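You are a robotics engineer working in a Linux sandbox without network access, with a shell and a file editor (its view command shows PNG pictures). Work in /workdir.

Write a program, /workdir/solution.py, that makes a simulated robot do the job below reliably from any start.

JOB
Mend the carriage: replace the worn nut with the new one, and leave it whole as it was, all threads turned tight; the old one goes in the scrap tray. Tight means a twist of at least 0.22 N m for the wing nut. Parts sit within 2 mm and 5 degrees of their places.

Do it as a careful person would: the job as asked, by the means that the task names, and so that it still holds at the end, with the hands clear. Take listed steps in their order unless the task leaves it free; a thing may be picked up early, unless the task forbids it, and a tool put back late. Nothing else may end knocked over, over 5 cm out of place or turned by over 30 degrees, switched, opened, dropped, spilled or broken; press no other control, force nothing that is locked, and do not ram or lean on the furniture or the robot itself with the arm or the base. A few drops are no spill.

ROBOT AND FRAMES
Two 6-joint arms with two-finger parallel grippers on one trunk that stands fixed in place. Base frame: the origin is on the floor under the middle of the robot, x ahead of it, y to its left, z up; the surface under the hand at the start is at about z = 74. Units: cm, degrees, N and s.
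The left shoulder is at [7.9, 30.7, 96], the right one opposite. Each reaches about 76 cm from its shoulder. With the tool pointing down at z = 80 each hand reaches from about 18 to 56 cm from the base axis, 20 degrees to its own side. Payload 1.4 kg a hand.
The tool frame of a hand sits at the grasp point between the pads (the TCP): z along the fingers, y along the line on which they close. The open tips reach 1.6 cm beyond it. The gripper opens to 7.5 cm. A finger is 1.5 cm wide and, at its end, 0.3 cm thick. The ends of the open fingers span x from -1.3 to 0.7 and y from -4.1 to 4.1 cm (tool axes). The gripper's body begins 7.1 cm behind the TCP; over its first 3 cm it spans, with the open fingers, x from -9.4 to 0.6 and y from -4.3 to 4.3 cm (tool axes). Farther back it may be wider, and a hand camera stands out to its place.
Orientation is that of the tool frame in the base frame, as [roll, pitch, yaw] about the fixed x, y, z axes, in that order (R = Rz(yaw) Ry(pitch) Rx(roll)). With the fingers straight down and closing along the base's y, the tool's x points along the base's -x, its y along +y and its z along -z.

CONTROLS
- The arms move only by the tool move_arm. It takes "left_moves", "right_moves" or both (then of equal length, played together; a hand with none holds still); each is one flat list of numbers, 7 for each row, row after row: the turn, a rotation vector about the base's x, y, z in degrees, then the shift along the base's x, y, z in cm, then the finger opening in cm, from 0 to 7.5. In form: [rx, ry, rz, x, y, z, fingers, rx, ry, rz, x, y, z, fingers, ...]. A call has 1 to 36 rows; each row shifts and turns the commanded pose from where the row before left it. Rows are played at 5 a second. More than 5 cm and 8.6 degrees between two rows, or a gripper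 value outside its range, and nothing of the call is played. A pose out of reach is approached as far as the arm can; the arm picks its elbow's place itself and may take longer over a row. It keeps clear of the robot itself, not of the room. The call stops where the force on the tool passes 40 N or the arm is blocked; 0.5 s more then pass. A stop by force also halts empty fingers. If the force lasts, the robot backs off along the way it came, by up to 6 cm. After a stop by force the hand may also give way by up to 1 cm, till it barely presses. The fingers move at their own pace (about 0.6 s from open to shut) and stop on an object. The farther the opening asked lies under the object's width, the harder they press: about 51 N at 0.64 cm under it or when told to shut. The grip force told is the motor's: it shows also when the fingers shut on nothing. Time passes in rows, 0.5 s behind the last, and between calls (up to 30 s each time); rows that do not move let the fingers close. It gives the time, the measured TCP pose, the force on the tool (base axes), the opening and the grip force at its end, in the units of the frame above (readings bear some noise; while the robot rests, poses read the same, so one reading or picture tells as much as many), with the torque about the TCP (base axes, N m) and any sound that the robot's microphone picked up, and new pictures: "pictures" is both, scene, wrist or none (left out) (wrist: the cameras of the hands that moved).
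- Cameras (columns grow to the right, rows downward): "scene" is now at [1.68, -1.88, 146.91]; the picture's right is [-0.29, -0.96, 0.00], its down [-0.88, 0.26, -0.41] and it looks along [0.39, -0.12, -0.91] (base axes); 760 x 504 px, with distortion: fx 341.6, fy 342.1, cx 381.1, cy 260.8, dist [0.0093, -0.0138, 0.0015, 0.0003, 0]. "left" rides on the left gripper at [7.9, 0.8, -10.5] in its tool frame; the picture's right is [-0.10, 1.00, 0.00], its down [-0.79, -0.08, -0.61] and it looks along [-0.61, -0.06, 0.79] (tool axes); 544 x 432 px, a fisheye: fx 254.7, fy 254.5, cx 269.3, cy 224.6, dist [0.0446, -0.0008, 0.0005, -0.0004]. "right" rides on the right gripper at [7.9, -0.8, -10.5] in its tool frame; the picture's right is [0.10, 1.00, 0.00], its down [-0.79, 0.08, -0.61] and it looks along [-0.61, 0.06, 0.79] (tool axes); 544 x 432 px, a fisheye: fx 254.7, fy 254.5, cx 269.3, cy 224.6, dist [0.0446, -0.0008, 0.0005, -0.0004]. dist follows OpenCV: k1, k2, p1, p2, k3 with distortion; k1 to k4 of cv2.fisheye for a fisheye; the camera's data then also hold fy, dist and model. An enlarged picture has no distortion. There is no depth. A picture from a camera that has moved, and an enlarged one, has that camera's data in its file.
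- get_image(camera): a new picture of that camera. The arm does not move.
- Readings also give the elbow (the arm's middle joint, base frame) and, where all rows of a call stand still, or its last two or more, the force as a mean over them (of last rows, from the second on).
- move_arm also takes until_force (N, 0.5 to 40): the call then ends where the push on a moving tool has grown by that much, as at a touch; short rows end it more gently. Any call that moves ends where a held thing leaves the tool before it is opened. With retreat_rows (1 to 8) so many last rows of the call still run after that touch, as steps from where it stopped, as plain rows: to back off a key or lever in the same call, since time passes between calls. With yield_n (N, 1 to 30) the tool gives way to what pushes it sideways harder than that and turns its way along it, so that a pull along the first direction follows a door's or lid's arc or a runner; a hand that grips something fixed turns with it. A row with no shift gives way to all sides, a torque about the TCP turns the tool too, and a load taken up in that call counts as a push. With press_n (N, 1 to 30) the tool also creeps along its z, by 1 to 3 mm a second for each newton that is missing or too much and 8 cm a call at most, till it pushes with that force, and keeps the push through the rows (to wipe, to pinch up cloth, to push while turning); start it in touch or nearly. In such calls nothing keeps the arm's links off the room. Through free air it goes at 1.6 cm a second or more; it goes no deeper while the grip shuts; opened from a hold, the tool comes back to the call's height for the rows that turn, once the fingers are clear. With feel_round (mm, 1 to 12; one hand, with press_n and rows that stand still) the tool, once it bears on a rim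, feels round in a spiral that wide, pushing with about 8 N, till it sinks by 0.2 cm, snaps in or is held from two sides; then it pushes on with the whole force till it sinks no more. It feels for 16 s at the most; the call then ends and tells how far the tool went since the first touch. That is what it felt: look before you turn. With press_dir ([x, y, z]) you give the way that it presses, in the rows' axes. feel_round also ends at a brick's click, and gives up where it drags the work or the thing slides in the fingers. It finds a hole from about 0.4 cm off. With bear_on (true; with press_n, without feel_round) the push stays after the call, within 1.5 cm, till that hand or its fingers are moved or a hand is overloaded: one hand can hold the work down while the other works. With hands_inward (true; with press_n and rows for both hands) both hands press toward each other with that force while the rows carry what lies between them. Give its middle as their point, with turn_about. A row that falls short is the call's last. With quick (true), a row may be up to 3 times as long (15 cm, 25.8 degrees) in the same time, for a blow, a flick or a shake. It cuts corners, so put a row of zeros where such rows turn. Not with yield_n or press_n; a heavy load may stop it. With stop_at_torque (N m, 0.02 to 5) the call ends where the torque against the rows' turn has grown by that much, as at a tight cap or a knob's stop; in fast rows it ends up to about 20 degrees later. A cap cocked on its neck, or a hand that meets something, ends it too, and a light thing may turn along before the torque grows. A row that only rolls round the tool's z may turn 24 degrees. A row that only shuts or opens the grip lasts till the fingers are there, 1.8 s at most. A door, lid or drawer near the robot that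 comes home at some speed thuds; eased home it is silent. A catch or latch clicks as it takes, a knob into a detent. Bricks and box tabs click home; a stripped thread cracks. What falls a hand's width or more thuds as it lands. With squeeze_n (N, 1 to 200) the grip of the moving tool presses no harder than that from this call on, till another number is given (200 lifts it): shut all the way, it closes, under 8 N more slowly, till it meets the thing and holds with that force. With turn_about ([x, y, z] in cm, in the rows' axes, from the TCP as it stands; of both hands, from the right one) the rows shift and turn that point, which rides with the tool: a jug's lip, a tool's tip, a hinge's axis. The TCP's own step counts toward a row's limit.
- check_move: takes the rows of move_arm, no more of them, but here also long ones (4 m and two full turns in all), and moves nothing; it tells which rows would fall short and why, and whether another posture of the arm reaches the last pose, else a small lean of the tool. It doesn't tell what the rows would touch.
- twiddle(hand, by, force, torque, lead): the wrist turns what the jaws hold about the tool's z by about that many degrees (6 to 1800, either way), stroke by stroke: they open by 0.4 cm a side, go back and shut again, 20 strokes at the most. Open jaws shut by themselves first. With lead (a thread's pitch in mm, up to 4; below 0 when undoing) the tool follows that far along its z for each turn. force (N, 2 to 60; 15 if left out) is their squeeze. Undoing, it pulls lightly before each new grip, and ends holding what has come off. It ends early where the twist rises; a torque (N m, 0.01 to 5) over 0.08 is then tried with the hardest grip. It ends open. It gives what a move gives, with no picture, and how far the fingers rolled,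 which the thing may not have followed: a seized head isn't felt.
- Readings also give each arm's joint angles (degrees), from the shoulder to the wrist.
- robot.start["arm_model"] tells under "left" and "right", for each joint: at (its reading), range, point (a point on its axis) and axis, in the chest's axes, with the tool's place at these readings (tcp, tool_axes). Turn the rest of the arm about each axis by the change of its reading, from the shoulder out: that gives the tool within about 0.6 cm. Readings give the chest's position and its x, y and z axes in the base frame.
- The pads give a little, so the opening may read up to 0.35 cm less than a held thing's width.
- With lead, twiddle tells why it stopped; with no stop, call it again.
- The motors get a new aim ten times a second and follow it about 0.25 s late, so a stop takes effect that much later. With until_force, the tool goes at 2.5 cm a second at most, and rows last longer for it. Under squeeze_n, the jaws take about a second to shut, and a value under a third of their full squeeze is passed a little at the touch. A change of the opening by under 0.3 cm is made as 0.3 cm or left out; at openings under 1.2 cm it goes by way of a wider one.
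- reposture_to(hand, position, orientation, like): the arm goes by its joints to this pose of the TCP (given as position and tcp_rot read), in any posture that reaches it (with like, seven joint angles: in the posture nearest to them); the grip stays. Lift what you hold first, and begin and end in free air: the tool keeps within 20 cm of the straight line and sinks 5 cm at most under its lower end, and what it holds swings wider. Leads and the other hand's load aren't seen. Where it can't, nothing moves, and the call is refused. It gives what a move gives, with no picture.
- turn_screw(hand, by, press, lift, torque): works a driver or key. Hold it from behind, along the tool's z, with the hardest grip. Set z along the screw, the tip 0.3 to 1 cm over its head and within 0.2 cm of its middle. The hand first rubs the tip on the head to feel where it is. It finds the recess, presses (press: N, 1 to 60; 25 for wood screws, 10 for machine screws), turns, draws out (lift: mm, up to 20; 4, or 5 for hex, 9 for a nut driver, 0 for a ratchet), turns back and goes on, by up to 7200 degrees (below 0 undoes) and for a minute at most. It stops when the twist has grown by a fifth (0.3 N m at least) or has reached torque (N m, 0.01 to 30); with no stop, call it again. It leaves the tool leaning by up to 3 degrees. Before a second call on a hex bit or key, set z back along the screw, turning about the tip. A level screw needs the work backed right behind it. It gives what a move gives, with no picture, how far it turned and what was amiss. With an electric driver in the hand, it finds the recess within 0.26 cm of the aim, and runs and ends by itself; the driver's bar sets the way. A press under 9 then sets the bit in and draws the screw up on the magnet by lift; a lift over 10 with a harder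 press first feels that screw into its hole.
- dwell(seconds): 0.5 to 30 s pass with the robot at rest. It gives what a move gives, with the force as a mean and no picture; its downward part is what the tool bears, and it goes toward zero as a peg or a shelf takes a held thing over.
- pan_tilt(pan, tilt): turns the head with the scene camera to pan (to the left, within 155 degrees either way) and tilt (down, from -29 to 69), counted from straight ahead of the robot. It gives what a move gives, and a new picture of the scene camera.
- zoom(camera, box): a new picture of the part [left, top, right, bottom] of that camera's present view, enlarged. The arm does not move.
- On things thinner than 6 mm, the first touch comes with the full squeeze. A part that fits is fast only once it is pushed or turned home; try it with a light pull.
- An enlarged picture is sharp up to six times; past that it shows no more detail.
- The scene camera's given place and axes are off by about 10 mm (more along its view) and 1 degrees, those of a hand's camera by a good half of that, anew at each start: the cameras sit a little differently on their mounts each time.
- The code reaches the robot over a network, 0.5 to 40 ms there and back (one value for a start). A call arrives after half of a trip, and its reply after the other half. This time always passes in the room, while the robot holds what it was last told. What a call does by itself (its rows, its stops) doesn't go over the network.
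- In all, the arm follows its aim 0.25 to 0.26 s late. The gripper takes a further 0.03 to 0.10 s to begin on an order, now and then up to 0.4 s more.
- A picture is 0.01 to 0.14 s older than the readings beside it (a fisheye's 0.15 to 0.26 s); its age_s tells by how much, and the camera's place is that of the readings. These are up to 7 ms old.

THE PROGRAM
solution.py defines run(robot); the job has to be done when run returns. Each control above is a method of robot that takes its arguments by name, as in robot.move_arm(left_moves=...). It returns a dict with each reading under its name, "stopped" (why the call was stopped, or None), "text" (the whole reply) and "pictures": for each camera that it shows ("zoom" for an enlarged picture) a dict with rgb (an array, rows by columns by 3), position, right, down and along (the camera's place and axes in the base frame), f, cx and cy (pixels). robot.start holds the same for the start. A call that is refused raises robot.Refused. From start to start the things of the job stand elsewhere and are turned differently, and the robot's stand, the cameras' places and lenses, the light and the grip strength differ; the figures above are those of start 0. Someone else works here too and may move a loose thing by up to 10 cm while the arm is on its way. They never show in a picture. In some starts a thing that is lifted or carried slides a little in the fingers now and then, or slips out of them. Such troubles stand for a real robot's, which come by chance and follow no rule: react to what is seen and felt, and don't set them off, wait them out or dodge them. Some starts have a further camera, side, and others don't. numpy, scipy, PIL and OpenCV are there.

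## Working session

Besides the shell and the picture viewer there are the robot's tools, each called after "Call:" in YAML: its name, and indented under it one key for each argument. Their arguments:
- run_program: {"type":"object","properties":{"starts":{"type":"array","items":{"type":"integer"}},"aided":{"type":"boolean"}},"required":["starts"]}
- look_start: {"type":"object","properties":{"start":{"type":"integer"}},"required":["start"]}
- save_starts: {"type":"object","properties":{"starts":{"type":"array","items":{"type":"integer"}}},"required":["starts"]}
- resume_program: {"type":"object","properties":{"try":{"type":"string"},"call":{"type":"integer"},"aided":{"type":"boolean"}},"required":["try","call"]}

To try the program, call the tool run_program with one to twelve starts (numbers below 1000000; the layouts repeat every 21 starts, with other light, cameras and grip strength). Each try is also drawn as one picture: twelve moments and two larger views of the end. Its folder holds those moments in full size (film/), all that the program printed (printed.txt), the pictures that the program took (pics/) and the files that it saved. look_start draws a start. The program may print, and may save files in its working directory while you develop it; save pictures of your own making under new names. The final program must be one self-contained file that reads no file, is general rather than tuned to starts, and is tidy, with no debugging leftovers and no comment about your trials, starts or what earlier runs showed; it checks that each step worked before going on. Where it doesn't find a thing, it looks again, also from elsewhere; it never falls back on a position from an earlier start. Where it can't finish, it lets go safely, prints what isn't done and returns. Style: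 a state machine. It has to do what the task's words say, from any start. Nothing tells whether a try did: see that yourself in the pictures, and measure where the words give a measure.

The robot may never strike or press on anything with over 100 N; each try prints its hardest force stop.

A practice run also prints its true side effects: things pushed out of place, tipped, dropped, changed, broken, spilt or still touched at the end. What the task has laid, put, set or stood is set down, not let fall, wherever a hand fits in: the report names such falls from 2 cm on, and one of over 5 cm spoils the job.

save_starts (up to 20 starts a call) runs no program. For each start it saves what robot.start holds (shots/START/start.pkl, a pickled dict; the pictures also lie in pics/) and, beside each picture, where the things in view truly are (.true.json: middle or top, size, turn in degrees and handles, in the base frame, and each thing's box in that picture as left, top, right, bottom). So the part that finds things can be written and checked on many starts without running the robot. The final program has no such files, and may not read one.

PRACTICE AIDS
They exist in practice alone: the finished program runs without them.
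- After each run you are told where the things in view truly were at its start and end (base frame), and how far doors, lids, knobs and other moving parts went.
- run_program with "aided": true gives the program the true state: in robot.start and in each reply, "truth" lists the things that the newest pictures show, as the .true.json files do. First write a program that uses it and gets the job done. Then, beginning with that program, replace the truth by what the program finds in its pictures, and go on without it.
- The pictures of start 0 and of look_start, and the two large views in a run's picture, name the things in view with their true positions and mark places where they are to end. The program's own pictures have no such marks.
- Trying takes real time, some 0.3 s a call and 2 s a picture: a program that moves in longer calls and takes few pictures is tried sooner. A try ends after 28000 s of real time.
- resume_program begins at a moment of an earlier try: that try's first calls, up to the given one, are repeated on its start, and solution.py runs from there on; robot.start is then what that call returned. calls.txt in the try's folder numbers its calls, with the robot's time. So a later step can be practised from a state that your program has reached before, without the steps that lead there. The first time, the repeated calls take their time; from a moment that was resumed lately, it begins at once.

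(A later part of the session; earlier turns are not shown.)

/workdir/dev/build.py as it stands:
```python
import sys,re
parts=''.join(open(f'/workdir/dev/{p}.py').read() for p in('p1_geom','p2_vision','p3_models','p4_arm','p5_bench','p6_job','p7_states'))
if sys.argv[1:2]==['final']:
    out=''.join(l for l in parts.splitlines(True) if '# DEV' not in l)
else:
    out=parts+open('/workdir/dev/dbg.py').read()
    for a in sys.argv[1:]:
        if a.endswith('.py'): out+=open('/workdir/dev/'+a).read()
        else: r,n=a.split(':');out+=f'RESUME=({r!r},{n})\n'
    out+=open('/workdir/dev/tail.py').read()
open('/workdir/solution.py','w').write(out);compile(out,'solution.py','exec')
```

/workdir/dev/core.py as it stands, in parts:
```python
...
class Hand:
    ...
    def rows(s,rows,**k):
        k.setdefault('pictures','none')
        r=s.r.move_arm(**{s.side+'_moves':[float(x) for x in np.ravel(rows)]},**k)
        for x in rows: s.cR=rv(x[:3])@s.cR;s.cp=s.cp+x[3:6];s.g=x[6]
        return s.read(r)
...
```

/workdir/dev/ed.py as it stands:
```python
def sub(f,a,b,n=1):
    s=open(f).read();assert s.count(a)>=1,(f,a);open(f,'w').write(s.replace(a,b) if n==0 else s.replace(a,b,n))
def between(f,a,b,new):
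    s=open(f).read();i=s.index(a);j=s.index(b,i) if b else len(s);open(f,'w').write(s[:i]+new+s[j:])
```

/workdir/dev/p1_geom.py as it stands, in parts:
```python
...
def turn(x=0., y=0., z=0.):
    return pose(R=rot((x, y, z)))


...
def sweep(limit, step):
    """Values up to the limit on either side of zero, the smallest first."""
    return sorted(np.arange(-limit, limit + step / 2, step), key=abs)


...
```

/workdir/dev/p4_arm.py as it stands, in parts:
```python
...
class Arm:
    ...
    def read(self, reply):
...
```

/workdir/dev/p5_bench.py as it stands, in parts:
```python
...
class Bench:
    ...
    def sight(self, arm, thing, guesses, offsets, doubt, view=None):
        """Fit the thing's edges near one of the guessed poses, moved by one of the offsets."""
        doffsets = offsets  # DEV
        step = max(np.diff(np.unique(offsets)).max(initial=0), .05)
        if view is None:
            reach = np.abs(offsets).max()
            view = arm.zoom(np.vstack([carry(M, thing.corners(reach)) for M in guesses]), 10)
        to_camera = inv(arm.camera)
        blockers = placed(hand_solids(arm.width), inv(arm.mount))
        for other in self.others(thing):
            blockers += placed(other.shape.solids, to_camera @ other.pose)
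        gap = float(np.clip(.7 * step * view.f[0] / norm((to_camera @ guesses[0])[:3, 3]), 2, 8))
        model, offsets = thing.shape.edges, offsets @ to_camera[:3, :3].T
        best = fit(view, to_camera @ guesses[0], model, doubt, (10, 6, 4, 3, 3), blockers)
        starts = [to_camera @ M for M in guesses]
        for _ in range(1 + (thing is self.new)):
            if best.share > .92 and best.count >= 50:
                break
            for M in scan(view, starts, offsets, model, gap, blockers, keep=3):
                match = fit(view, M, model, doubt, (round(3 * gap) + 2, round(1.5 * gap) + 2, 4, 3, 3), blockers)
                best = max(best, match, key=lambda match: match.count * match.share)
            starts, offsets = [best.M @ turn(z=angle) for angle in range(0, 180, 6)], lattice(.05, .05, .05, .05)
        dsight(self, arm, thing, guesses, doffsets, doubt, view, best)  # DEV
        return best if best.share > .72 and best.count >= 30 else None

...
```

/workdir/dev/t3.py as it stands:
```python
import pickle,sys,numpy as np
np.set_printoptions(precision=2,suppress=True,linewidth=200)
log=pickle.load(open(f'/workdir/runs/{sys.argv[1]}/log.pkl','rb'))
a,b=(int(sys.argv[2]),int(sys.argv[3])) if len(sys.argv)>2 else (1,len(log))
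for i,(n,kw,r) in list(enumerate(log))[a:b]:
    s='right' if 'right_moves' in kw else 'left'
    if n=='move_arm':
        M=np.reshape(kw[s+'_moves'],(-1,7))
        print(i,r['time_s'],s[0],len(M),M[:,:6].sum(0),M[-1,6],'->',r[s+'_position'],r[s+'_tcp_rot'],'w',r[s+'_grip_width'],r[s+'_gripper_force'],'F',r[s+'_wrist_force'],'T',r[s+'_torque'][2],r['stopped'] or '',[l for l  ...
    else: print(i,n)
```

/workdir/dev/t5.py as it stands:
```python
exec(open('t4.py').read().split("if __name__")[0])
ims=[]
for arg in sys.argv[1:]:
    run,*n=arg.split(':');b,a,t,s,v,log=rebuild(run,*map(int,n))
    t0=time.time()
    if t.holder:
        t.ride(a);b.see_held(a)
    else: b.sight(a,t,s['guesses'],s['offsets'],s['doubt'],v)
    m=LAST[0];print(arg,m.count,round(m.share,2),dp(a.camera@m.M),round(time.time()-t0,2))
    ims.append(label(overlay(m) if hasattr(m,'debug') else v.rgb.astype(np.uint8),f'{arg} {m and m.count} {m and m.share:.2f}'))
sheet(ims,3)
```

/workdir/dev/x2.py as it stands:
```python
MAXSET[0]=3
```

View /workdir/pics/m.png

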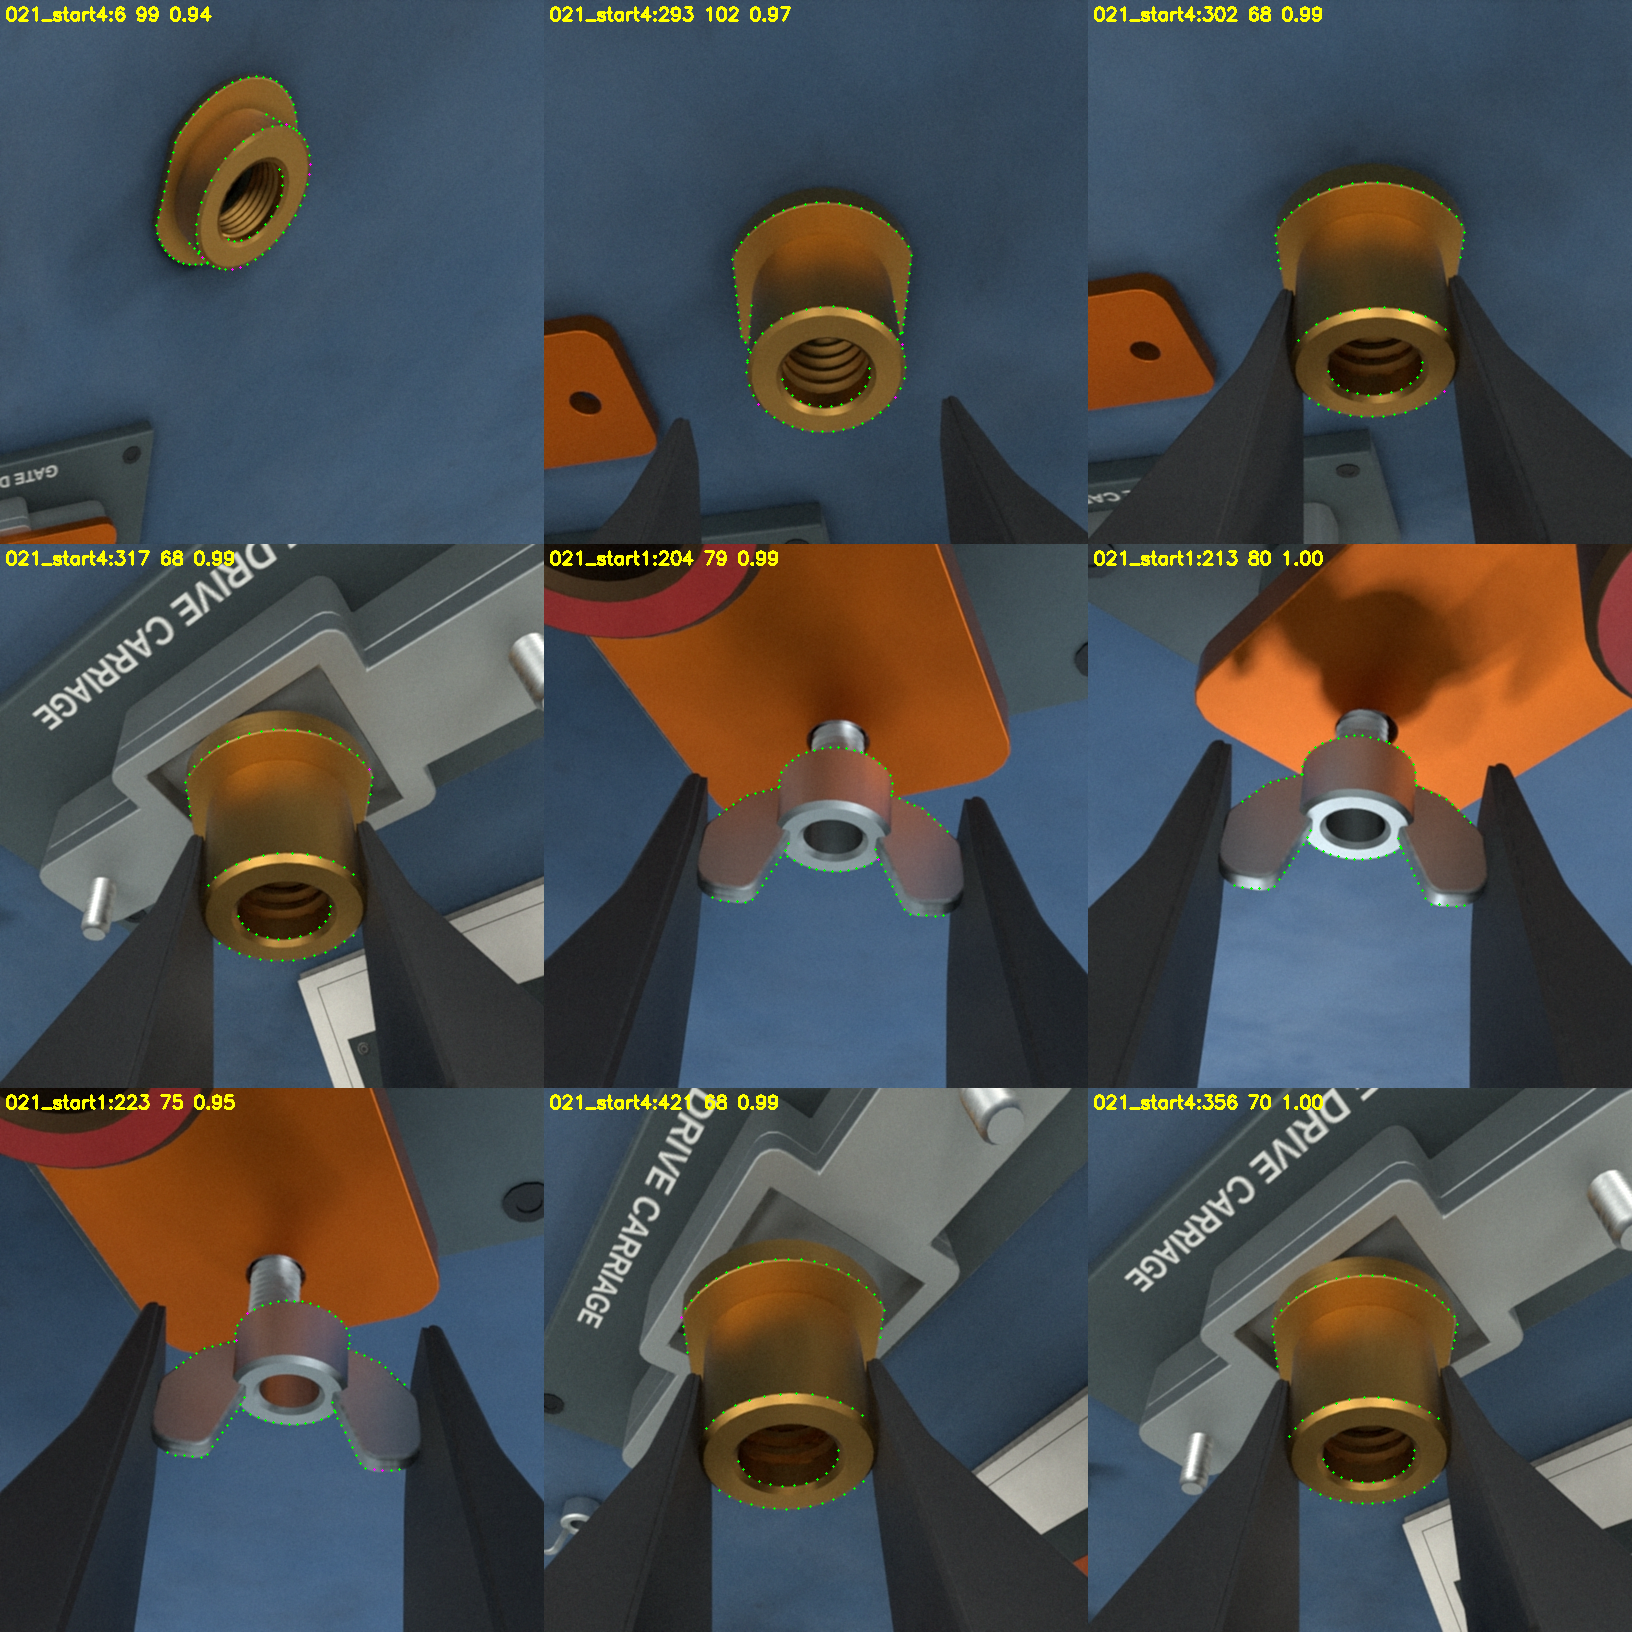

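```bash
cd /workdir/dev; python3 - <<'E'
exec(open('ed.py').read())
sub('p5_bench.py',"[best.M @ turn(z=angle) for angle in range(0, 180, 6)]","[best.M @ turn(z=angle) for angle in sweep(90, 6)]")
E
echo "MAXSET[0]=4" > x2.py; python3 build.py x2.py
```

```text
(no output)
```

Call:
run_program:
  starts: [0,1,15,25,2,6,9,13]
  aided: true

```text
start 0: the program ran to its end; ended at 1109 s after 758 calls; force stops 0; side effects: none; picture: runs/022_start0/film.png
truly, at the start (base frame, cm): new nut middle [62.6, -0.2, 76.0], turned -75.0 degrees; keeper plate middle [48.5, -8.0, 78.4], turned -90.0 degrees; wing nut middle [48.5, -1.6, 79.9], turned -90.0 degrees; wing nut middle [48.5, -14.4, 79.9], turned -90.0 degrees; worn nut middle [48.5, -8.0, 79.2], turned -90.0 degrees; scrap tray top [51.0, -44.0, 74.4], turned -93.0 degrees; scrap tray middle [51.0, -44.0, 75.4], turned -93.0 degrees
truly, at the end (base frame, cm): new nut middle [48.5, -8.0, 79.2], turned -90.0 degrees; keeper plate middle [48.6, -8.0, 78.4], turned -90.0 degrees; wing nut middle [48.5, -1.6, 79.9], turned -82.0 degrees; wing nut middle [48.5, -14.4, 79.9], turned -99.0 degrees; worn nut middle [51.4, -44.4, 76.4], turned -137.0 degrees; scrap tray top [51.0, -44.0, 74.4], turned -93.0 degrees; scrap tray middle [51.0, -44.0, 75.4], turned -93.0 degrees
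STATE survey call 0 t 0.0 cpu 1
STATE take_off_wing_nuts call 37 t 30.2 cpu 9
STATE take_off_plate call 235 t 409.0 cpu 21
STATE scrap_worn_nut call 272 t 450.3 cpu 23
STATE seat_new_nut call 303 t 488.4 cpu 25
  [339] INSERT new nut [-0.18  0.35 -0.34 -0.05  0.06  0.79] lag [-0.95 -0.28  0.82] F [-4.2, -1.9, 4.5] [([48.6, -7.9, 79.9], -91.0, 1)]
  [344] INSERT new nut [-0.17 -0.65 -0.06  0.01  0.05  0.06] lag [-0.99 -0.28  0.57] F [-3.4, -1.2, 3.7] [([48.5, -7.9, 79.2], -91.0, 0)]
STATE put_on_plate call 348 t 537.6 cpu 29
  [393] INSERT keeper plate [ 0.34 -0.3  -0.04  0.03  0.04 -0.02] lag [0.03 0.34 1.87] F [-2.5, -1.4, 3.1] [([48.6, -8.0, 78.4], -90.0, 0)]
STATE put_on_wing_nuts call 397 t 586.2 cpu 31
  [438] INSERT wing nut [-0.04  0.32  0.02 -0.04 -0.03  0.73] lag [0.17 0.22 2.07] F [-0.8, 0.0, 7.9] [([48.5, -14.4, 80.6], -74.0, 0)]
STATE put_on_wing_nuts call 441 t 632.5 cpu 33
    twists -68 3.71 9 14 12 11 16 15 15
    twists -12 3.67 1 8 9 7 12 2 10 8 5 3 6 8 2 4 13 6 19 30 29 22 41
put_on_wing_nuts: the right arm was stopped: out of reach
  at call 566 t 839.9
STATE put_on_wing_nuts call 569 t 842.8 cpu 39
put_on_wing_nuts: the wing nut is not where it was
  at call 573 t 846.3
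STATE put_on_wing_nuts call 576 t 849.5 cpu 40
put_on_wing_nuts: the right arm was stopped: out of reach
  at call 583 t 865.3
STATE put_on_wing_nuts call 586 t 868.2 cpu 41
  [624] INSERT wing nut [ 0.04 -1.11  0.06  0.06  0.03  0.7 ] lag [-0.57  0.03  0.57] F [-1.6, -1.0, 3.8] [([48.5, -1.6, 80.6], -52.0, 0)]
STATE put_on_wing_nuts call 627 t 905.9 cpu 43
    twists -52 3.71 17 13 16 12 17 15 17 7 14 13 10 6 3 6 0 6 0 3 8 11 10 13 11
    twists 4 3.67 0 7 3 -1 9 7 9 4 5 6 6 10 7 10 14 21 13 30 26 33 37 42
STATE clear_hands call 756 t 1103.8 cpu 49

start 1: the program ran to its end; ended at 455 s after 278 calls; force stops 0; side effects: carriage wing0 is still touched; picture: runs/022_start1/film.png
truly, at the start (base frame, cm): new nut middle [50.1, 30.9, 76.0], turned -16.0 degrees; keeper plate middle [48.5, -8.0, 78.4], turned -90.0 degrees; wing nut middle [48.5, -1.6, 79.9], turned -90.0 degrees; wing nut middle [48.5, -14.4, 79.9], turned -90.0 degrees; worn nut middle [48.5, -8.0, 79.2], turned -90.0 degrees; scrap tray top [51.0, -44.0, 74.4], turned -93.0 degrees; scrap tray middle [51.0, -44.0, 75.4], turned -93.0 degrees; leaflet middle [72.0, -8.3, 87.3], turned -110.0 degrees
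truly, at the end (base frame, cm): new nut middle [50.1, 30.9, 76.0], turned -16.0 degrees; keeper plate middle [48.4, -8.1, 78.4], turned -90.0 degrees; wing nut middle [37.2, -1.7, 75.7], turned -47.0 degrees; wing nut middle [48.3, -24.7, 75.1], turned -77.0 degrees; worn nut middle [48.5, -8.0, 79.2], turned -90.0 degrees; leaflet middle [72.0, -8.3, 87.3], turned -110.0 degrees; scrap tray middle [51.0, -44.0, 75.4], turned -93.0 degrees
STATE survey call 0 t 0.0 cpu 1
STATE take_off_wing_nuts call 35 t 29.1 cpu 9
take_off_wing_nuts: the wing nut met something on its way down
  at call 236 t 416.7
take_off_wing_nuts: the wing nut met something on its way down
  at call 250 t 429.4
take_off_wing_nuts: the wing nut met something on its way down
  at call 264 t 442.2
take_off_wing_nuts: the wing nut met something on its way down
  at call 278 t 455.0
File "solution.py", line 1512, in run
    job.recover()
    ~~~~~~~~~~~^^
  File "solution.py", line 1490, in recover
    self.set_aside(arm)
    ~~~~~~~~~~~~~~^^^^^
  File "solution.py", line 1235, in set_aside
    return self.set_down(arm, goal)
           ~~~~~~~~~~~~~^^^^^^^^^^^
  File "solution.py", line 1187, in set_down
    raise Setback(f'the {thing.name} met something on its way down')
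<run_path>.Setback: the wing nut met something on its way down

During handling of the above exception, another exception occurred:

Traceback (most recent call last):
  File "solution.py", line 1601, in run
    try: _run(r)
         ~~~~^^^
  File "solution.py", line 1519, in run
    dsetback(job, setbacks)  # DEV
    ~~~~~~~~^^^^^^^^^^^^^^^
  File "solution.py", line 1572, in dsetback
    if n>=MAXSET[0]: raise SystemError('stop')
                     ^^^^^^^^^^^^^^^^^^^^^^^^^
SystemError: stop

start 15: the program ran to its end; ended at 1284 s after 937 calls; force stops 0; side effects: none; picture: runs/022_start15/film.png
truly, at the start (base frame, cm): new nut middle [39.9, 21.7, 76.0], turned 148.0 degrees; keeper plate middle [53.5, 7.0, 78.4], turned -90.0 degrees; wing nut middle [53.5, 13.4, 79.9], turned -90.0 degrees; wing nut middle [53.5, 0.6, 79.9], turned -90.0 degrees; worn nut middle [53.5, 7.0, 79.2], turned -90.0 degrees; scrap tray top [56.0, -29.0, 74.4], turned -93.0 degrees; scrap tray middle [56.0, -29.0, 75.4], turned -93.0 degrees
truly, at the end (base frame, cm): new nut middle [53.5, 7.1, 79.2], turned 90.0 degrees; keeper plate middle [53.6, 7.1, 78.4], turned -90.0 degrees; wing nut middle [53.5, 13.4, 79.9], turned -130.0 degrees; wing nut middle [53.5, 0.6, 79.9], turned -149.0 degrees; worn nut middle [56.7, -29.3, 76.4], turned -127.0 degrees; scrap tray top [56.0, -29.0, 74.4], turned -93.0 degrees; scrap tray middle [56.0, -29.0, 75.4], turned -93.0 degrees
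STATE survey call 0 t 0.0 cpu 1
STATE take_off_wing_nuts call 37 t 28.0 cpu 10
STATE take_off_plate call 338 t 521.2 cpu 27
STATE scrap_worn_nut call 376 t 560.8 cpu 28
STATE seat_new_nut call 409 t 604.5 cpu 30
  [452] INSERT new nut [-0.33  0.16  0.15  0.01  0.02  0.07] lag [-1.01  0.19 -1.29] F [-3.4, 1.9, 1.4] [([53.6, 7.0, 79.2], 90.0, 0)]
STATE put_on_plate call 456 t 654.1 cpu 33
  [502] INSERT keeper plate [-0.41 -0.17 -0.02  0.1  -0.05  0.01] lag [-0.33  0.03 -0.65] F [-7.7, 3.3, 1.9] [([53.6, 7.0, 78.4], -90.0, 1)]
STATE put_on_wing_nuts call 506 t 703.4 cpu 34
  [539] INSERT wing nut [ 0.46 -1.74 -0.51 -0.03 -0.    0.85] lag [-0.15 -0.38 -0.  ] F [-0.7, 0.6, 2.4] [([53.6, 0.6, 80.7], -124.0, 4)]
STATE put_on_wing_nuts call 542 t 738.0 cpu 37
    twists -22 3.69 8 6 8 5 7 7 7 7 -8 10 7 6
    twists 7 1.53 -2 3 2 10 8 13 11 25 21 22 28 38
  [790] INSERT wing nut [-0.14  0.35 -0.04 -0.05  0.02  0.8 ] lag [-0.05 -0.3  -0.01] F [4.3, -1.9, 3.0] [([53.5, 13.4, 80.6], -102.0, 0)]
STATE put_on_wing_nuts call 793 t 1077.9 cpu 48
    twists -112 3.69 5 8 6 8 5 7 11 14 14 12 12 13 2
    twists -112 3.69 -2 5 6 6 9 9 12 6 8 4 2 9 11 6 6 4 8 11 6 9 10 3 9 7 10 9 11
    twists -46 3.69 -1 4 7 9 4 4 10 6 11 7 3 8 4 14 16 17 30 27 35 52
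STATE clear_hands call 935 t 1278.7 cpu 54

start 25: the program ran to its end; ended at 1078 s after 758 calls; force stops 0; side effects: none; picture: runs/022_start25/film.png
truly, at the start (base frame, cm): new nut middle [34.4, 23.9, 76.0], turned -9.0 degrees; keeper plate middle [48.5, 12.0, 78.4], turned -90.0 degrees; wing nut middle [48.5, 18.4, 79.9], turned -90.0 degrees; wing nut middle [48.5, 5.6, 79.9], turned -90.0 degrees; worn nut middle [48.5, 12.0, 79.2], turned -90.0 degrees; scrap tray top [51.0, -24.0, 74.4], turned -93.0 degrees; scrap tray middle [51.0, -24.0, 75.4], turned -93.0 degrees
truly, at the end (base frame, cm): new nut middle [48.4, 12.0, 79.2], turned -90.0 degrees; keeper plate middle [48.4, 12.0, 78.4], turned -90.0 degrees; wing nut middle [48.5, 18.4, 79.9], turned -132.0 degrees; wing nut middle [48.5, 5.6, 79.9], turned -146.0 degrees; worn nut middle [51.7, -24.2, 76.4], turned -132.0 degrees; scrap tray top [51.0, -24.0, 74.4], turned -93.0 degrees; scrap tray middle [51.0, -24.0, 75.4], turned -93.0 degrees; leaflet middle [70.8, 26.0, 87.3], turned -89.0 degrees
STATE survey call 0 t 0.0 cpu 1
STATE take_off_wing_nuts call 31 t 21.2 cpu 7
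STATE take_off_plate call 233 t 402.6 cpu 19
STATE scrap_worn_nut call 265 t 437.8 cpu 20
STATE seat_new_nut call 300 t 484.9 cpu 23
  [333] INSERT new nut [-0.38  0.33 -0.37 -0.09 -0.22  0.89] lag [-0.77 -0.01  0.05] F [-2.1, 0.3, 1.2] [([48.4, 11.7, 80.0], -90.0, 0)]
  [338] INSERT new nut [-0.93 -0.5  -0.27  0.07 -0.26  0.87] lag [-0.61 -0.24  0.6 ] F [3.0, -0.9, 3.6] [([48.6, 11.7, 80.0], -90.0, 1)]
  [343] INSERT new nut [-0.89 -0.24 -0.04  0.07 -0.22  0.86] lag [-0.58 -0.37  1.16] F [-0.9, 0.0, 5.7] [([48.6, 11.8, 80.0], -90.0, 1)]
  [348] INSERT new nut [-1.14 -0.2  -0.03  0.06 -0.16  0.85] lag [-0.5  -0.41  1.73] F [-0.3, -0.6, 8.0] [([48.6, 11.8, 80.0], -90.0, 1)]
  [378] INSERT new nut [-0.47 -0.13 -0.05 -0.   -0.05  0.08] lag [-0.61  0.3   0.01] F [0.7, -1.6, 1.1] [([48.5, 11.9, 79.2], -90.0, 0)]
STATE put_on_plate call 382 t 564.4 cpu 25
  [425] INSERT keeper plate [-0.29  0.01  0.08 -0.03 -0.01 -0.02] lag [-0.49 -0.34  0.72] F [-1.6, 0.5, 4.7] [([48.5, 12.1, 78.4], -90.0, 0)]
STATE put_on_wing_nuts call 429 t 608.5 cpu 27
  [471] INSERT wing nut [-0.26  0.84 -0.76 -0.04  0.02  0.7 ] lag [-0.49 -0.06  0.67] F [-2.0, 0.9, 3.3] [([48.5, 5.6, 80.6], -118.0, 0)]
STATE put_on_wing_nuts call 474 t 653.1 cpu 29
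    twists -120 3.71 10 3 11 9 1 8 10 10 1 9 8 9 7 13 -3 5 0 5 2
    twists -62 3.71 -6 0 1 6 9 10 5 11 9 8 2 8 9 7 19 14 13 19 25 30 40
  [639] INSERT wing nut [-0.18  0.75  0.24 -0.05  0.01  0.72] lag [-0.16 -0.35  0.66] F [-1.2, 0.4, 4.4] [([48.5, 18.4, 80.6], -103.0, 0)]
STATE put_on_wing_nuts call 642 t 889.1 cpu 36
    twists -105 3.71 8 7 9 10 5 5 6 5 4 -1
    twists -49 3.71 -1 1 13 8 8 10 10 7 8 8 9 8 8 7 8 12 19 31 32 28 47
STATE clear_hands call 756 t 1073.8 cpu 42

start 2: the program ran to its end; ended at 419 s after 248 calls; force stops 4, the hardest at 40 N; side effects: none; picture: runs/022_start2/film.png
truly, at the start (base frame, cm): new nut middle [63.4, 18.3, 76.0], turned -161.0 degrees; keeper plate middle [48.5, -3.0, 78.4], turned -90.0 degrees; wing nut middle [48.5, 3.4, 79.9], turned -90.0 degrees; wing nut middle [48.5, -9.4, 79.9], turned -90.0 degrees; worn nut middle [48.5, -3.0, 79.2], turned -90.0 degrees; scrap tray top [51.0, -39.0, 74.4], turned -93.0 degrees; scrap tray middle [51.0, -39.0, 75.4], turned -93.0 degrees
truly, at the end (base frame, cm): new nut middle [63.4, 18.3, 76.0], turned -161.0 degrees; keeper plate middle [48.5, -3.0, 78.4], turned -90.0 degrees; wing nut middle [48.8, 13.7, 75.1], turned -114.0 degrees; wing nut middle [37.8, -9.9, 75.1], turned -61.0 degrees; worn nut middle [48.5, -3.0, 79.2], turned -90.0 degrees; scrap tray top [51.0, -39.0, 74.4], turned -93.0 degrees; scrap tray middle [51.0, -39.0, 75.4], turned -93.0 degrees; leaflet middle [80.8, -10.2, 87.3], turned -76.0 degrees
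 40 N
   # 238 stops so far: 1, the hardest at 40 N
   # 239 stops so far: 1, the hardest at 40 N
   # 240 stops so far: 1, the hardest at 40 N
   # 243 stops so far: 1, the hardest at 40 N
   # 244 stops so far: 2, the hardest at 40 N
   # 244 stopped in row 3 (left hand): the force on the tool passed its limit at 40 N (the readings are from after the stop); the commanded pose is now the measured one
take_off_plate: the left arm was stopped: stopped in row 3 (left hand): the force on the tool passed its limit at 40 N (the readings are from after the stop); the commanded pose is now the measured one
  at call 244 t 413.9
   # 245 stops so far: 2, the hardest at 40 N
   # 246 stops so far: 3, the hardest at 40 N
   # 246 stopped in row 7 (left hand): the force on the tool passed its limit at 40 N (the readings are from after the stop); the commanded pose is now the measured one
take_off_plate: the left arm was stopped: stopped in row 7 (left hand): the force on the tool passed its limit at 40 N (the readings are from after the stop); the commanded pose is now the measured one
  at call 246 t 416.5
   # 247 stops so far: 3, the hardest at 40 N
   # 248 stops so far: 4, the hardest at 40 N
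   # 248 stopped in row 5 (left hand): the force on the tool passed its limit at 40 N (the readings are from after the stop); the commanded pose is now the measured one
take_off_plate: the left arm was stopped: stopped in row 5 (left hand): the force on the tool passed its limit at 40 N (the readings are from after the stop); the commanded pose is now the measured one
  at call 248 t 418.8
 File "solution.py", line 632, in follow
    self.send(rows[i:i + 36], **options)
    ~~~~~~~~~^^^^^^^^^^^^^^^^^^^^^^^^^^^
  File "solution.py", line 613, in send
    raise Setback(f"the {self.side} arm was stopped: {reply['stopped'] or 'out of reach'}")
<run_path>.Setback: the left arm was stopped: stopped in row 5 (left hand): the force on the tool passed its limit at 40 N (the readings are from after the stop); the commanded pose is now the measured one

During handling of the above exception, another exception occurred:

Traceback (most recent call last):
  File "solution.py", line 1601, in run
    try: _run(r)
         ~~~~^^^
  File "solution.py", line 1519, in run
    dsetback(job, setbacks)  # DEV
    ~~~~~~~~^^^^^^^^^^^^^^^
  File "solution.py", line 1572, in dsetback
    if n>=MAXSET[0]: raise SystemError('stop')
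                     ^^^^^^^^^^^^^^^^^^^^^^^^^
SystemError: stop

start 6: the program ran to its end; ended at 1125 s after 763 calls; force stops 0; side effects: none; picture: runs/022_start6/film.png
truly, at the start (base frame, cm): new nut middle [61.5, 14.6, 76.0], turned -122.0 degrees; keeper plate middle [48.5, 12.0, 78.4], turned -90.0 degrees; wing nut middle [48.5, 18.4, 79.9], turned -90.0 degrees; wing nut middle [48.5, 5.6, 79.9], turned -90.0 degrees; worn nut middle [48.5, 12.0, 79.2], turned -90.0 degrees; scrap tray top [51.0, -24.0, 74.4], turned -93.0 degrees; scrap tray middle [51.0, -24.0, 75.4], turned -93.0 degrees
truly, at the end (base frame, cm): new nut middle [48.5, 12.0, 79.2], turned -90.0 degrees; keeper plate middle [48.5, 12.0, 78.4], turned -91.0 degrees; wing nut middle [48.5, 18.4, 79.9], turned -131.0 degrees; wing nut middle [48.5, 5.6, 79.9], turned -137.0 degrees; worn nut middle [51.7, -24.3, 76.4], turned -131.0 degrees; scrap tray top [51.0, -24.0, 74.4], turned -93.0 degrees; scrap tray middle [51.0, -24.0, 75.4], turned -93.0 degrees
STATE survey call 0 t 0.0 cpu 1
STATE take_off_wing_nuts call 30 t 21.7 cpu 7
STATE take_off_plate call 247 t 431.4 cpu 18
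STATE scrap_worn_nut call 279 t 467.2 cpu 20
STATE seat_new_nut call 317 t 517.7 cpu 22
  [355] INSERT new nut [ 0.19  0.18 -0.25 -0.01  0.12  0.84] lag [-0.37  0.42  0.45] F [-1.7, 0.4, 2.5] [([48.6, 11.9, 80.0], -91.0, 0)]
  [360] INSERT new nut [ 0.66 -0.1  -1.73  0.03  0.05  0.08] lag [-0.47  0.53  0.23] F [-1.8, -0.4, 1.8] [([48.5, 12.0, 79.2], -90.0, 0)]
STATE put_on_plate call 364 t 567.6 cpu 25
put_on_plate: the keeper plate is not where it was
  at call 368 t 573.8
STATE put_on_plate call 371 t 577.0 cpu 26
  [422] INSERT keeper plate [-0.41 -0.34 -0.02  0.01 -0.09  0.02] lag [0.17 0.03 1.25] F [3.5, -0.9, 2.9] [([48.5, 12.0, 78.4], -90.0, 0)]
STATE put_on_wing_nuts call 426 t 632.7 cpu 28
  [462] INSERT wing nut [-0.02  0.92  0.04 -0.06 -0.    0.7 ] lag [ 0.45 -0.08  1.43] F [-1.6, -0.1, 4.1] [([48.5, 5.6, 80.6], -116.0, 0)]
STATE put_on_wing_nuts call 465 t 669.7 cpu 29
    twists -120 3.69 13 14 16 16 11 11 9 9 11 6 10 8 12 7 6 15 7
    twists -52 3.69 0 7 4 5 6 5 10 6 6 10 2 9 7 11 7 13 20 38
  [635] INSERT wing nut [-0.15  0.47 -0.03 -0.06 -0.    0.71] lag [ 0.8  -0.3   1.67] F [0.6, -1.3, 6.4] [([48.5, 18.4, 80.6], -102.0, 0)]
STATE put_on_wing_nuts call 638 t 917.2 cpu 36
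    twists -105 3.69 4 8 8 4 3 9 4 8
    twists -50 3.69 -5 9 9 8 4 8 9 1 7 7 1 7 9 9 16 20 17 15 23 32 34 51
STATE clear_hands call 761 t 1119.9 cpu 43

start 9: the program ran to its end; ended at 1138 s after 777 calls; force stops 0; side effects: none; picture: runs/022_start9/film.png
truly, at the start (base frame, cm): new nut middle [40.8, 19.6, 76.0], turned 40.0 degrees; keeper plate middle [53.5, 17.0, 78.4], turned -90.0 degrees; wing nut middle [53.5, 23.4, 79.9], turned -90.0 degrees; wing nut middle [53.5, 10.6, 79.9], turned -90.0 degrees; worn nut middle [53.5, 17.0, 79.2], turned -90.0 degrees; scrap tray top [56.0, -19.0, 74.4], turned -93.0 degrees; scrap tray middle [56.0, -19.0, 75.4], turned -93.0 degrees
truly, at the end (base frame, cm): new nut middle [53.5, 17.1, 79.2], turned 90.0 degrees; keeper plate middle [53.5, 17.1, 78.4], turned -90.0 degrees; wing nut middle [53.5, 23.4, 79.9], turned -129.0 degrees; wing nut middle [53.5, 10.6, 79.9], turned -143.0 degrees; worn nut middle [56.3, -19.0, 76.4], turned -126.0 degrees; scrap tray top [56.0, -19.0, 74.4], turned -93.0 degrees; scrap tray middle [56.0, -19.0, 75.4], turned -93.0 degrees
STATE survey call 0 t 0.0 cpu 1
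STATE take_off_wing_nuts call 29 t 22.9 cpu 6
STATE take_off_plate call 239 t 420.4 cpu 17
STATE scrap_worn_nut call 271 t 460.7 cpu 19
STATE seat_new_nut call 330 t 535.8 cpu 22
  [369] INSERT new nut [-0.08  0.12  0.11 -0.01 -0.05  0.08] lag [-0.7  -0.34 -0.  ] F [-3.0, -0.1, -0.1] [([53.5, 17.0, 79.2], 90.0, 0)]
STATE put_on_plate call 373 t 579.6 cpu 24
  [417] INSERT keeper plate [-0.49 -0.36 -0.18  0.02 -0.1   0.03] lag [ 0.05 -0.53  0.74] F [0.9, -0.7, 3.8] [([53.5, 17.0, 78.4], -90.0, 1)]
STATE put_on_wing_nuts call 421 t 629.8 cpu 26
  [461] INSERT wing nut [-0.45  0.51  0.36 -0.1   0.02  0.66] lag [-0.1  -0.74  0.84] F [1.9, -1.1, 3.5] [([53.5, 10.6, 80.6], -114.0, 0)]
STATE put_on_wing_nuts call 464 t 673.4 cpu 28
    twists -57 3.69 -6 5 12 5 10 3 5 10 6 8 8 6 1 12 16 10 22 32 29 35 47
  [632] INSERT wing nut [-0.21  0.51  0.35 -0.08  0.03  0.78] lag [-0.11 -0.62  1.03] F [0.4, 0.3, 6.4] [([53.5, 23.4, 80.6], -98.0, 0)]
STATE put_on_wing_nuts call 635 t 921.4 cpu 36
    twists -98 3.69 6 2 10 5 6 8 8 8 6 8
    twists -43 3.69 2 1 8 2 9 11 7 6 6 6 6 6 6 12 16 13 14 20 31 32 37 47
STATE clear_hands call 775 t 1133.5 cpu 44

start 13: the program ran to its end; ended at 1089 s after 825 calls; force stops 0; side effects: none; picture: runs/022_start13/film.png
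truly, at the start (base frame, cm): new nut middle [58.5, 35.0, 76.0], turned -6.0 degrees; keeper plate middle [48.5, 2.0, 78.4], turned -90.0 degrees; wing nut middle [48.5, 8.4, 79.9], turned -90.0 degrees; wing nut middle [48.5, -4.4, 79.9], turned -90.0 degrees; worn nut middle [48.5, 2.0, 79.2], turned -90.0 degrees; scrap tray top [51.0, -34.0, 74.4], turned -93.0 degrees
truly, at the end (base frame, cm): new nut middle [48.5, 1.9, 79.2], turned -90.0 degrees; keeper plate middle [48.4, 2.0, 78.4], turned -90.0 degrees; wing nut middle [48.5, 8.4, 80.5], turned -27.0 degrees; wing nut middle [48.5, -4.4, 79.9], turned -110.0 degrees; worn nut middle [51.5, -34.2, 76.4], turned -134.0 degrees; scrap tray top [51.0, -34.0, 74.4], turned -93.0 degrees; scrap tray middle [51.0, -34.0, 75.4], turned -93.0 degrees; leaflet middle [86.2, 8.2, 87.3], turned -106.0 degrees
3, 3.5] [([48.8, 1.9, 79.9], -90.0, 2)]
  [403] INSERT new nut [-0.3  -2.07  0.1   0.39 -0.05  0.84] lag [0.73 0.18 2.63] F [1.9, -0.2, 5.2] [([48.8, 1.9, 79.9], -90.0, 2)]
  [437] INSERT new nut [-0.23 -0.07  0.71  0.05 -0.02  0.07] lag [-0.32  0.35  1.04] F [-2.7, 1.8, 0.3] [([48.5, 1.9, 79.2], -89.0, 0)]
seat_new_nut: the new nut does not sit in its place
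  at call 441 t 635.9
STATE seat_new_nut call 444 t 639.1 cpu 25
  [485] INSERT new nut [-0.17  0.11 -0.03 -0.01 -0.06  0.07] lag [-0.3   0.42  1.23] F [2.5, -0.8, 3.4] [([48.5, 1.9, 79.2], -90.0, 0)]
STATE put_on_plate call 489 t 680.0 cpu 28
  [539] INSERT keeper plate [-0.33 -0.42 -0.03  0.   -0.11  0.03] lag [0.02 0.07 1.83] F [0.6, -1.9, 2.6] [([48.5, 1.9, 78.4], -90.0, 1)]
STATE put_on_wing_nuts call 543 t 734.0 cpu 29
  [583] INSERT wing nut [-0.19  0.26  0.02 -0.04 -0.02  0.71] lag [0.15 0.23 0.95] F [2.0, 1.2, 3.6] [([48.5, -4.4, 80.6], -80.0, 0)]
STATE put_on_wing_nuts call 586 t 780.5 cpu 31
    twists -60 3.7 6 6 6 8 6 7 6 2
    twists -60 3.7 -4 5 -3 0 8 1 4 8 3 6 4 4 9 10 6 4 6 4 7 10 6 0 7 5 5 9 4
    twists -26 3.7 2 8 10 2 -4 -1 4 7 8 4 6 4 4 8 5 9 12 14 14 16 23 21 29 31 42
  [775] INSERT wing nut [-0.21  0.22  0.07 -0.08  0.02  0.74] lag [ 0.31 -0.18  2.03] F [-0.3, -0.2, 3.1] [([48.5, 8.4, 80.6], -103.0, 0)]
STATE put_on_wing_nuts call 778 t 1035.9 cpu 38
put_on_wing_nuts: a wing nut is not seen on its stud
  at call 806 t 1070.8
STATE put_on_wing_nuts call 809 t 1073.7 cpu 41
STATE put_on_wing_nuts call 809 t 1073.7 cpu 41
put_on_wing_nuts: a wing nut is not seen on its stud
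  at call 825 t 1088.6
elf, wing).do_up()
    ~~~~~~~~~~~~~~~~~~~~~~~~^^
  File "solution.py", line 1379, in do_up
    self.grip(-1, FULL_SQUEEZE if self.height < .2 else STROKE_SQUEEZE)
    ~~~~~~~~~^^^^^^^^^^^^^^^^^^^^^^^^^^^^^^^^^^^^^^^^^^^^^^^^^^^^^^^^^^
  File "solution.py", line 1325, in grip
    self.look()
    ~~~~~~~~~^^
  File "solution.py", line 1305, in look
    raise Setback('a wing nut is not seen on its stud')
<run_path>.Setback: a wing nut is not seen on its stud

During handling of the above exception, another exception occurred:

Traceback (most recent call last):
  File "solution.py", line 1601, in run
    try: _run(r)
         ~~~~^^^
  File "solution.py", line 1519, in run
    dsetback(job, setbacks)  # DEV
    ~~~~~~~~^^^^^^^^^^^^^^^
  File "solution.py", line 1572, in dsetback
    if n>=MAXSET[0]: raise SystemError('stop')
                     ^^^^^^^^^^^^^^^^^^^^^^^^^
SystemError: stop
```

```bash
cd /workdir/dev; ls ../runs | tail -9; echo; grep -v "^  File\|^    [a-fh-su-z~]\|^     \|^Trace\|^$\|^<run" ../runs/022_start1/detail.txt | tail -42 | cut -c1-200; python3 t3.py 022_start1 218 252 | cut -c1-230
```

```text
021_start4
022_start0
022_start1
022_start13
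022_start15
022_start2
022_start25
022_start6
022_start9

  [197] r wing nut 95 0.95 [-0.01  6.39  5.36] h125.9 t0.7  [([48.5, -1.6, 80.4], 36.0, 0)]
    grip yaw -53 tips w 3.67 h 0.556 sag -0.04 t 348.0
    [201] tug 0.73 F [4.4, 4.0, -6.4]
  [205] r carriage 138 0.92 off [ 0.05 -0.62  0.09  0.23  0.13  0.13]
  [205] r wing nut 99 0.97 [0.   6.41 5.42] h125.5 t0.6  [([48.5, -1.6, 80.5], -144.0, 0)]
    grip yaw -53 tips w 3.72 h 0.619 sag 0.12 t 365.8
    [210] tug 0.74 F [6.9, 4.2, -6.1]
  [214] r carriage 124 1.00 off [-0.36 -0.05  0.08 -0.14 -0.19 -0.34]
  [214] r wing nut 98 0.96 [-0.    6.4   5.48] h125.7 t0.4  [([48.5, -1.6, 80.6], 36.0, 0)]
    grip yaw -53 tips w 3.7 h 0.683 sag 0.02 t 382.1
    [218] tug 0.43 F [5.2, 2.7, -2.7]
  [222] r carriage 120 0.97 off [-0.4   0.05  0.11 -0.31 -0.21 -0.36]
  [222] r wing nut 100 0.98 [-0.01  6.4   5.54] h126.3 t0.6  [([48.5, -1.6, 80.6], -144.0, 0)]
    grip yaw -52 tips w 3.65 h 0.741 sag 0.10 t 400.9
    [228] tug 1.48 F [2.6, 2.1, -0.9]
  [230] r wing nut 70 0.91 [-0.49  5.93  7.6 ] h-54.1 t2.1 held, slid [0.08 0.96 0.21 0.1  0.   0.45] [([47.5, -2.3, 82.4], 36.0, 2)]
  [232] r wing nut 63 0.83 [-11.15   6.43   2.12] h-135.6 t1.1 held, slid [-0.06 -0.2   0.87 -0.04  0.   -0.03] [([37.4, -1.7, 77.0], -47.0, 0)]
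  [236] r wing nut 72 0.92 [-11.47   6.13   0.79] h-138.1 t0.7 held, slid [ 0.36 -0.14 -1.6   0.05 -0.    0.04] [([37.2, -1.9, 75.7], -48.0, 2)]
take_off_wing_nuts: the wing nut met something on its way down
  at call 236 t 416.7
  [237] r wing nut 72 0.94 [-11.46   6.14   0.78] h-137.8 t0.6 held, slid [-0.13 -0.01  0.32 -0.01  0.   -0.01] [([37.2, -1.9, 75.7], -48.0, 2)]
  [242] r wing nut 71 0.92 [-11.58   6.24   1.46] h-137.0 t0.5 held, slid [-0.28 -0.    0.58 -0.03 -0.01 -0.02] [([37.0, -1.9, 76.4], -47.0, 2)]
  [245] r wing nut 66 0.86 [-11.49   6.31   1.97] h-136.4 t0.2 held, slid [ 0.04  0.04 -0.22 -0.02 -0.   -0.01] [([37.0, -1.7, 76.9], -46.0, 1)]
  [250] r wing nut 70 0.91 [-11.36   6.35   0.77] h-136.1 t0.5 held, slid [ 0.14 -0.1  -0.02  0.05  0.01  0.03] [([37.2, -1.6, 75.7], -46.0, 1)]
take_off_wing_nuts: the wing nut met something on its way down
  at call 250 t 429.4
  [251] r wing nut 71 0.92 [-11.35   6.36   0.76] h-136.1 t0.5 held, slid [ 0.06  0.06  0.07 -0.01  0.   -0.01] [([37.2, -1.6, 75.7], -46.0, 1)]
  [257] r wing nut 68 0.88 [-11.36   6.39   1.71] h-136.3 t0.2 held, slid [-0.12 -0.13 -0.35 -0.03 -0.01 -0.02] [([37.2, -1.7, 76.6], -46.0, 1)]
  [259] r wing nut 62 0.82 [-11.5    6.16   1.9 ] h-136.8 t0.2 held, slid [ 0.1   0.32  0.07 -0.01  0.   -0.01] [([37.0, -1.9, 76.8], -47.0, 1)]
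  [264] r wing nut 71 0.92 [-11.34   6.35   0.75] h-136.3 t0.7 held, slid [-0.18 -0.2   0.51  0.04  0.    0.02] [([37.2, -1.6, 75.7], -47.0, 1)]
take_off_wing_nuts: the wing nut met something on its way down
  at call 264 t 442.2
  [265] r wing nut 71 0.92 [-11.35   6.35   0.77] h-136.8 t0.7 held, slid [ 0.22  0.05 -0.45  0.01  0.    0.01] [([37.2, -1.6, 75.7], -47.0, 1)]
  [270] r wing nut 71 0.92 [-11.59   6.14   1.36] h-136.5 t0.4 held, slid [-0.19 -0.03  0.23 -0.03 -0.   -0.02] [([36.9, -1.9, 76.3], -47.0, 2)]
  [273] r wing nut 67 0.87 [-11.45   6.23   2.07] h-136.5 t0.1 held, slid [ 0.06 -0.08  0.02  0.01 -0.    0.01] [([37.1, -1.8, 77.0], -47.0, 1)]
  [278] r wing nut 71 0.92 [-11.29   6.31   0.78] h-136.6 t1.0 held, slid [ 0.09  0.13 -0.14  0.03  0.    0.02] [([37.2, -1.7, 75.7], -47.0, 1)]
take_off_wing_nuts: the wing nut met something on its way down
  at call 278 t 455.0
File "solution.py", line 1512, in run
During handling of the above exception, another exception occurred:
    try: _run(r)
SystemError: stop
218 389.2 r 6 [ 0.11 -0.19 -0.04 -0.06 -0.03  2.28] 0.0 -> [49.13, -2.03, 81.3] [177.8, 17.8, -54.3] w 3.7 26.9 F [5.2, 2.7, -2.7] T -0.02  []
219 390.8 r 5 [-0.11  0.19  0.04  0.06  0.03 -2.28] 0.0 -> [49.09, -2.11, 81.11] [178.4, 17.7, -54.1] w 3.7 26.8 F [-6.0, -4.2, 1.2] T -0.08  []
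220 391.7 r 1 [0. 0. 0. 0. 0. 0.] 5.4 -> [48.97, -2.14, 81.04] [178.2, 17.6, -54.1] w 5.42 0.2 F [-0.6, -0.6, 0.5] T 0.01  []
221 395.1 r 14 [  -3.94   -6.6  -180.25   -0.31    0.69    0.74] 5.4 -> [48.48, -1.86, 81.41] [-177.8, 19.0, 126.7] w 5.42 0.1 F [3.8, 1.2, -0.6] T 0.04  []
222 zoom
223 396.9 r 4 [-0.43  0.54  0.57 -0.31  0.11 -0.46] 5.4 -> [48.19, -1.88, 80.73] [-176.9, 19.0, 127.4] w 5.42 0.0 F [-5.2, -3.4, 0.6] T -0.02  []
224 398.2 r 4 [-0.07  0.05  0.28 -0.08  0.13  0.23] 5.4 -> [48.19, -1.64, 81.2] [-177.0, 19.2, 127.8] w 5.42 0.1 F [2.9, 1.2, 0.1] T -0.04  []
225 399.6 r 4 [ 0.01  0.19 -0.02 -0.07 -0.06 -0.23] 5.4 -> [48.08, -1.66, 80.9] [-176.8, 19.2, 127.9] w 5.42 0.0 F [-0.8, -0.6, 0.0] T 0.02  []
226 400.9 r 1 [0. 0. 0. 0. 0. 0.] 0.0 -> [48.46, -1.42, 80.75] [-177.7, 19.2, 127.3] w 3.65 27.3 F [-1.1, -1.4, 0.0] T 0.05  []
227 406.4 r 24 [  5.94   7.36 179.32   0.61  -0.89  -0.18] 0.0 -> [48.83, -2.34, 81.0] [177.7, 17.3, -54.4] w 3.65 27.7 F [6.6, 3.7, 2.0] T -0.01  []
228 408.1 r 6 [ 0.06 -0.11 -0.02 -0.04 -0.02  2.29] 0.0 -> [48.53, -2.61, 82.51] [176.4, 17.4, -54.8] w 3.65 26.8 F [2.6, 2.1, -0.9] T -0.02  []
229 408.9 r 1 [0. 0. 0. 0. 0. 0.] 0.0 -> [48.34, -2.7, 82.58] [176.0, 17.4, -54.9] w 3.63 49.8 F [0.9, 0.8, -0.3] T -0.03  []
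230 zoom
231 412.5 r 14 [ -1.98  -3.79 -82.57 -11.39   0.24  -5.8 ] 0.0 -> [37.25, -2.28, 77.0] [-179.4, 15.7, -136.2] w 3.63 50.0 F [1.0, -0.3, -0.4] T 0.06  []
232 zoom
233 414.4 r 6 [-1.03  0.48 -0.83 -0.33 -0.2  -1.8 ] 0.0 -> [36.99, -2.53, 75.68] [-178.6, 15.0, -136.9] w 3.63 49.9 F [-0.9, -1.6, 1.6] T 0.01  []
234 415.6 r 3 [ 0.01  0.31  0.05 -0.04  0.03 -0.4 ] 0.0 -> [37.0, -2.53, 75.67] [-178.6, 14.6, -136.9] w 3.63 49.7 F [-1.4, -1.9, 2.1] T 0.01  []
235 416.7 r 3 [ 0.17  0.13  0.05 -0.05  0.03 -0.4 ] 0.0 -> [36.98, -2.51, 75.66] [-178.6, 14.6, -136.9] w 3.63 50.1 F [-0.2, -0.8, 5.9] T 0.03  []
236 zoom
237 zoom
238 417.9 r 3 [ 0.   0.   0.  -0.  -0.   0.6] 0.0 -> [36.97, -2.5, 75.68] [-178.7, 14.5, -136.9] w 3.63 50.2 F [0.2, -1.1, 1.4] T 0.01  []
239 419.1 r 3 [-0.   -0.08 -0.02  0.   -0.01  0.58] 0.0 -> [36.97, -2.65, 75.71] [-178.7, 14.5, -137.0] w 3.63 49.5 F [2.3, 3.1, -1.6] T -0.02  []
240 420.2 r 3 [-0.   -0.08  0.05  0.    0.08  0.55] 0.0 -> [36.73, -2.66, 75.89] [-178.7, 14.0, -136.9] w 3.63 49.6 F [-0.3, 0.0, -2.0] T 0.0  []
241 421.3 r 3 [ 0.21 -0.3  -0.02  0.15  0.09  0.4 ] 0.0 -> [36.85, -2.43, 76.36] [-178.6, 14.4, -136.7] w 3.63 49.7 F [4.0, 1.8, -2.2] T 0.05  []
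242 zoom
243 422.9 r 4 [ 0.   -0.    0.   -0.   -0.    0.44] 0.0 -> [36.82, -2.49, 76.78] [-178.6, 14.4, -136.7] w 3.63 50.0 F [-0.4, 0.3, -0.9] T 0.0  []
244 424.0 r 3 [ 0.5  -0.04  0.77  0.12  0.01  0.01] 0.0 -> [36.93, -2.39, 76.86] [-179.1, 14.9, -136.0] w 3.63 49.8 F [0.6, -0.4, -1.4] T -0.02  []
245 zoom
246 426.0 r 6 [-0.19  0.05  0.16  0.01 -0.1  -1.67] 0.0 -> [37.08, -2.31, 75.7] [-179.1, 15.5, -136.1] w 3.63 50.3 F [0.3, 0.1, 0.4] T -0.01  []
247 427.1 r 3 [-0.36  0.29  0.15 -0.09 -0.11 -0.39] 0.0 -> [37.12, -2.31, 75.65] [-179.1, 15.3, -135.8] w 3.63 49.4 F [-1.1, 0.1, 2.4] T 0.02  []
248 428.2 r 3 [-0.12  0.2  -0.03 -0.11 -0.11 -0.4 ] 0.0 -> [37.1, -2.32, 75.64] [-179.1, 15.3, -135.8] w 3.63 49.5 F [-0.3, -0.7, 4.5] T 0.01  []
249 429.4 r 3 [-0.    0.02 -0.03 -0.1  -0.1  -0.4 ] 0.0 -> [37.09, -2.31, 75.61] [-179.3, 15.3, -135.8] w 3.63 50.4 F [-0.2, -0.5, 7.8] T -0.06  []
250 zoom
251 zoom
```

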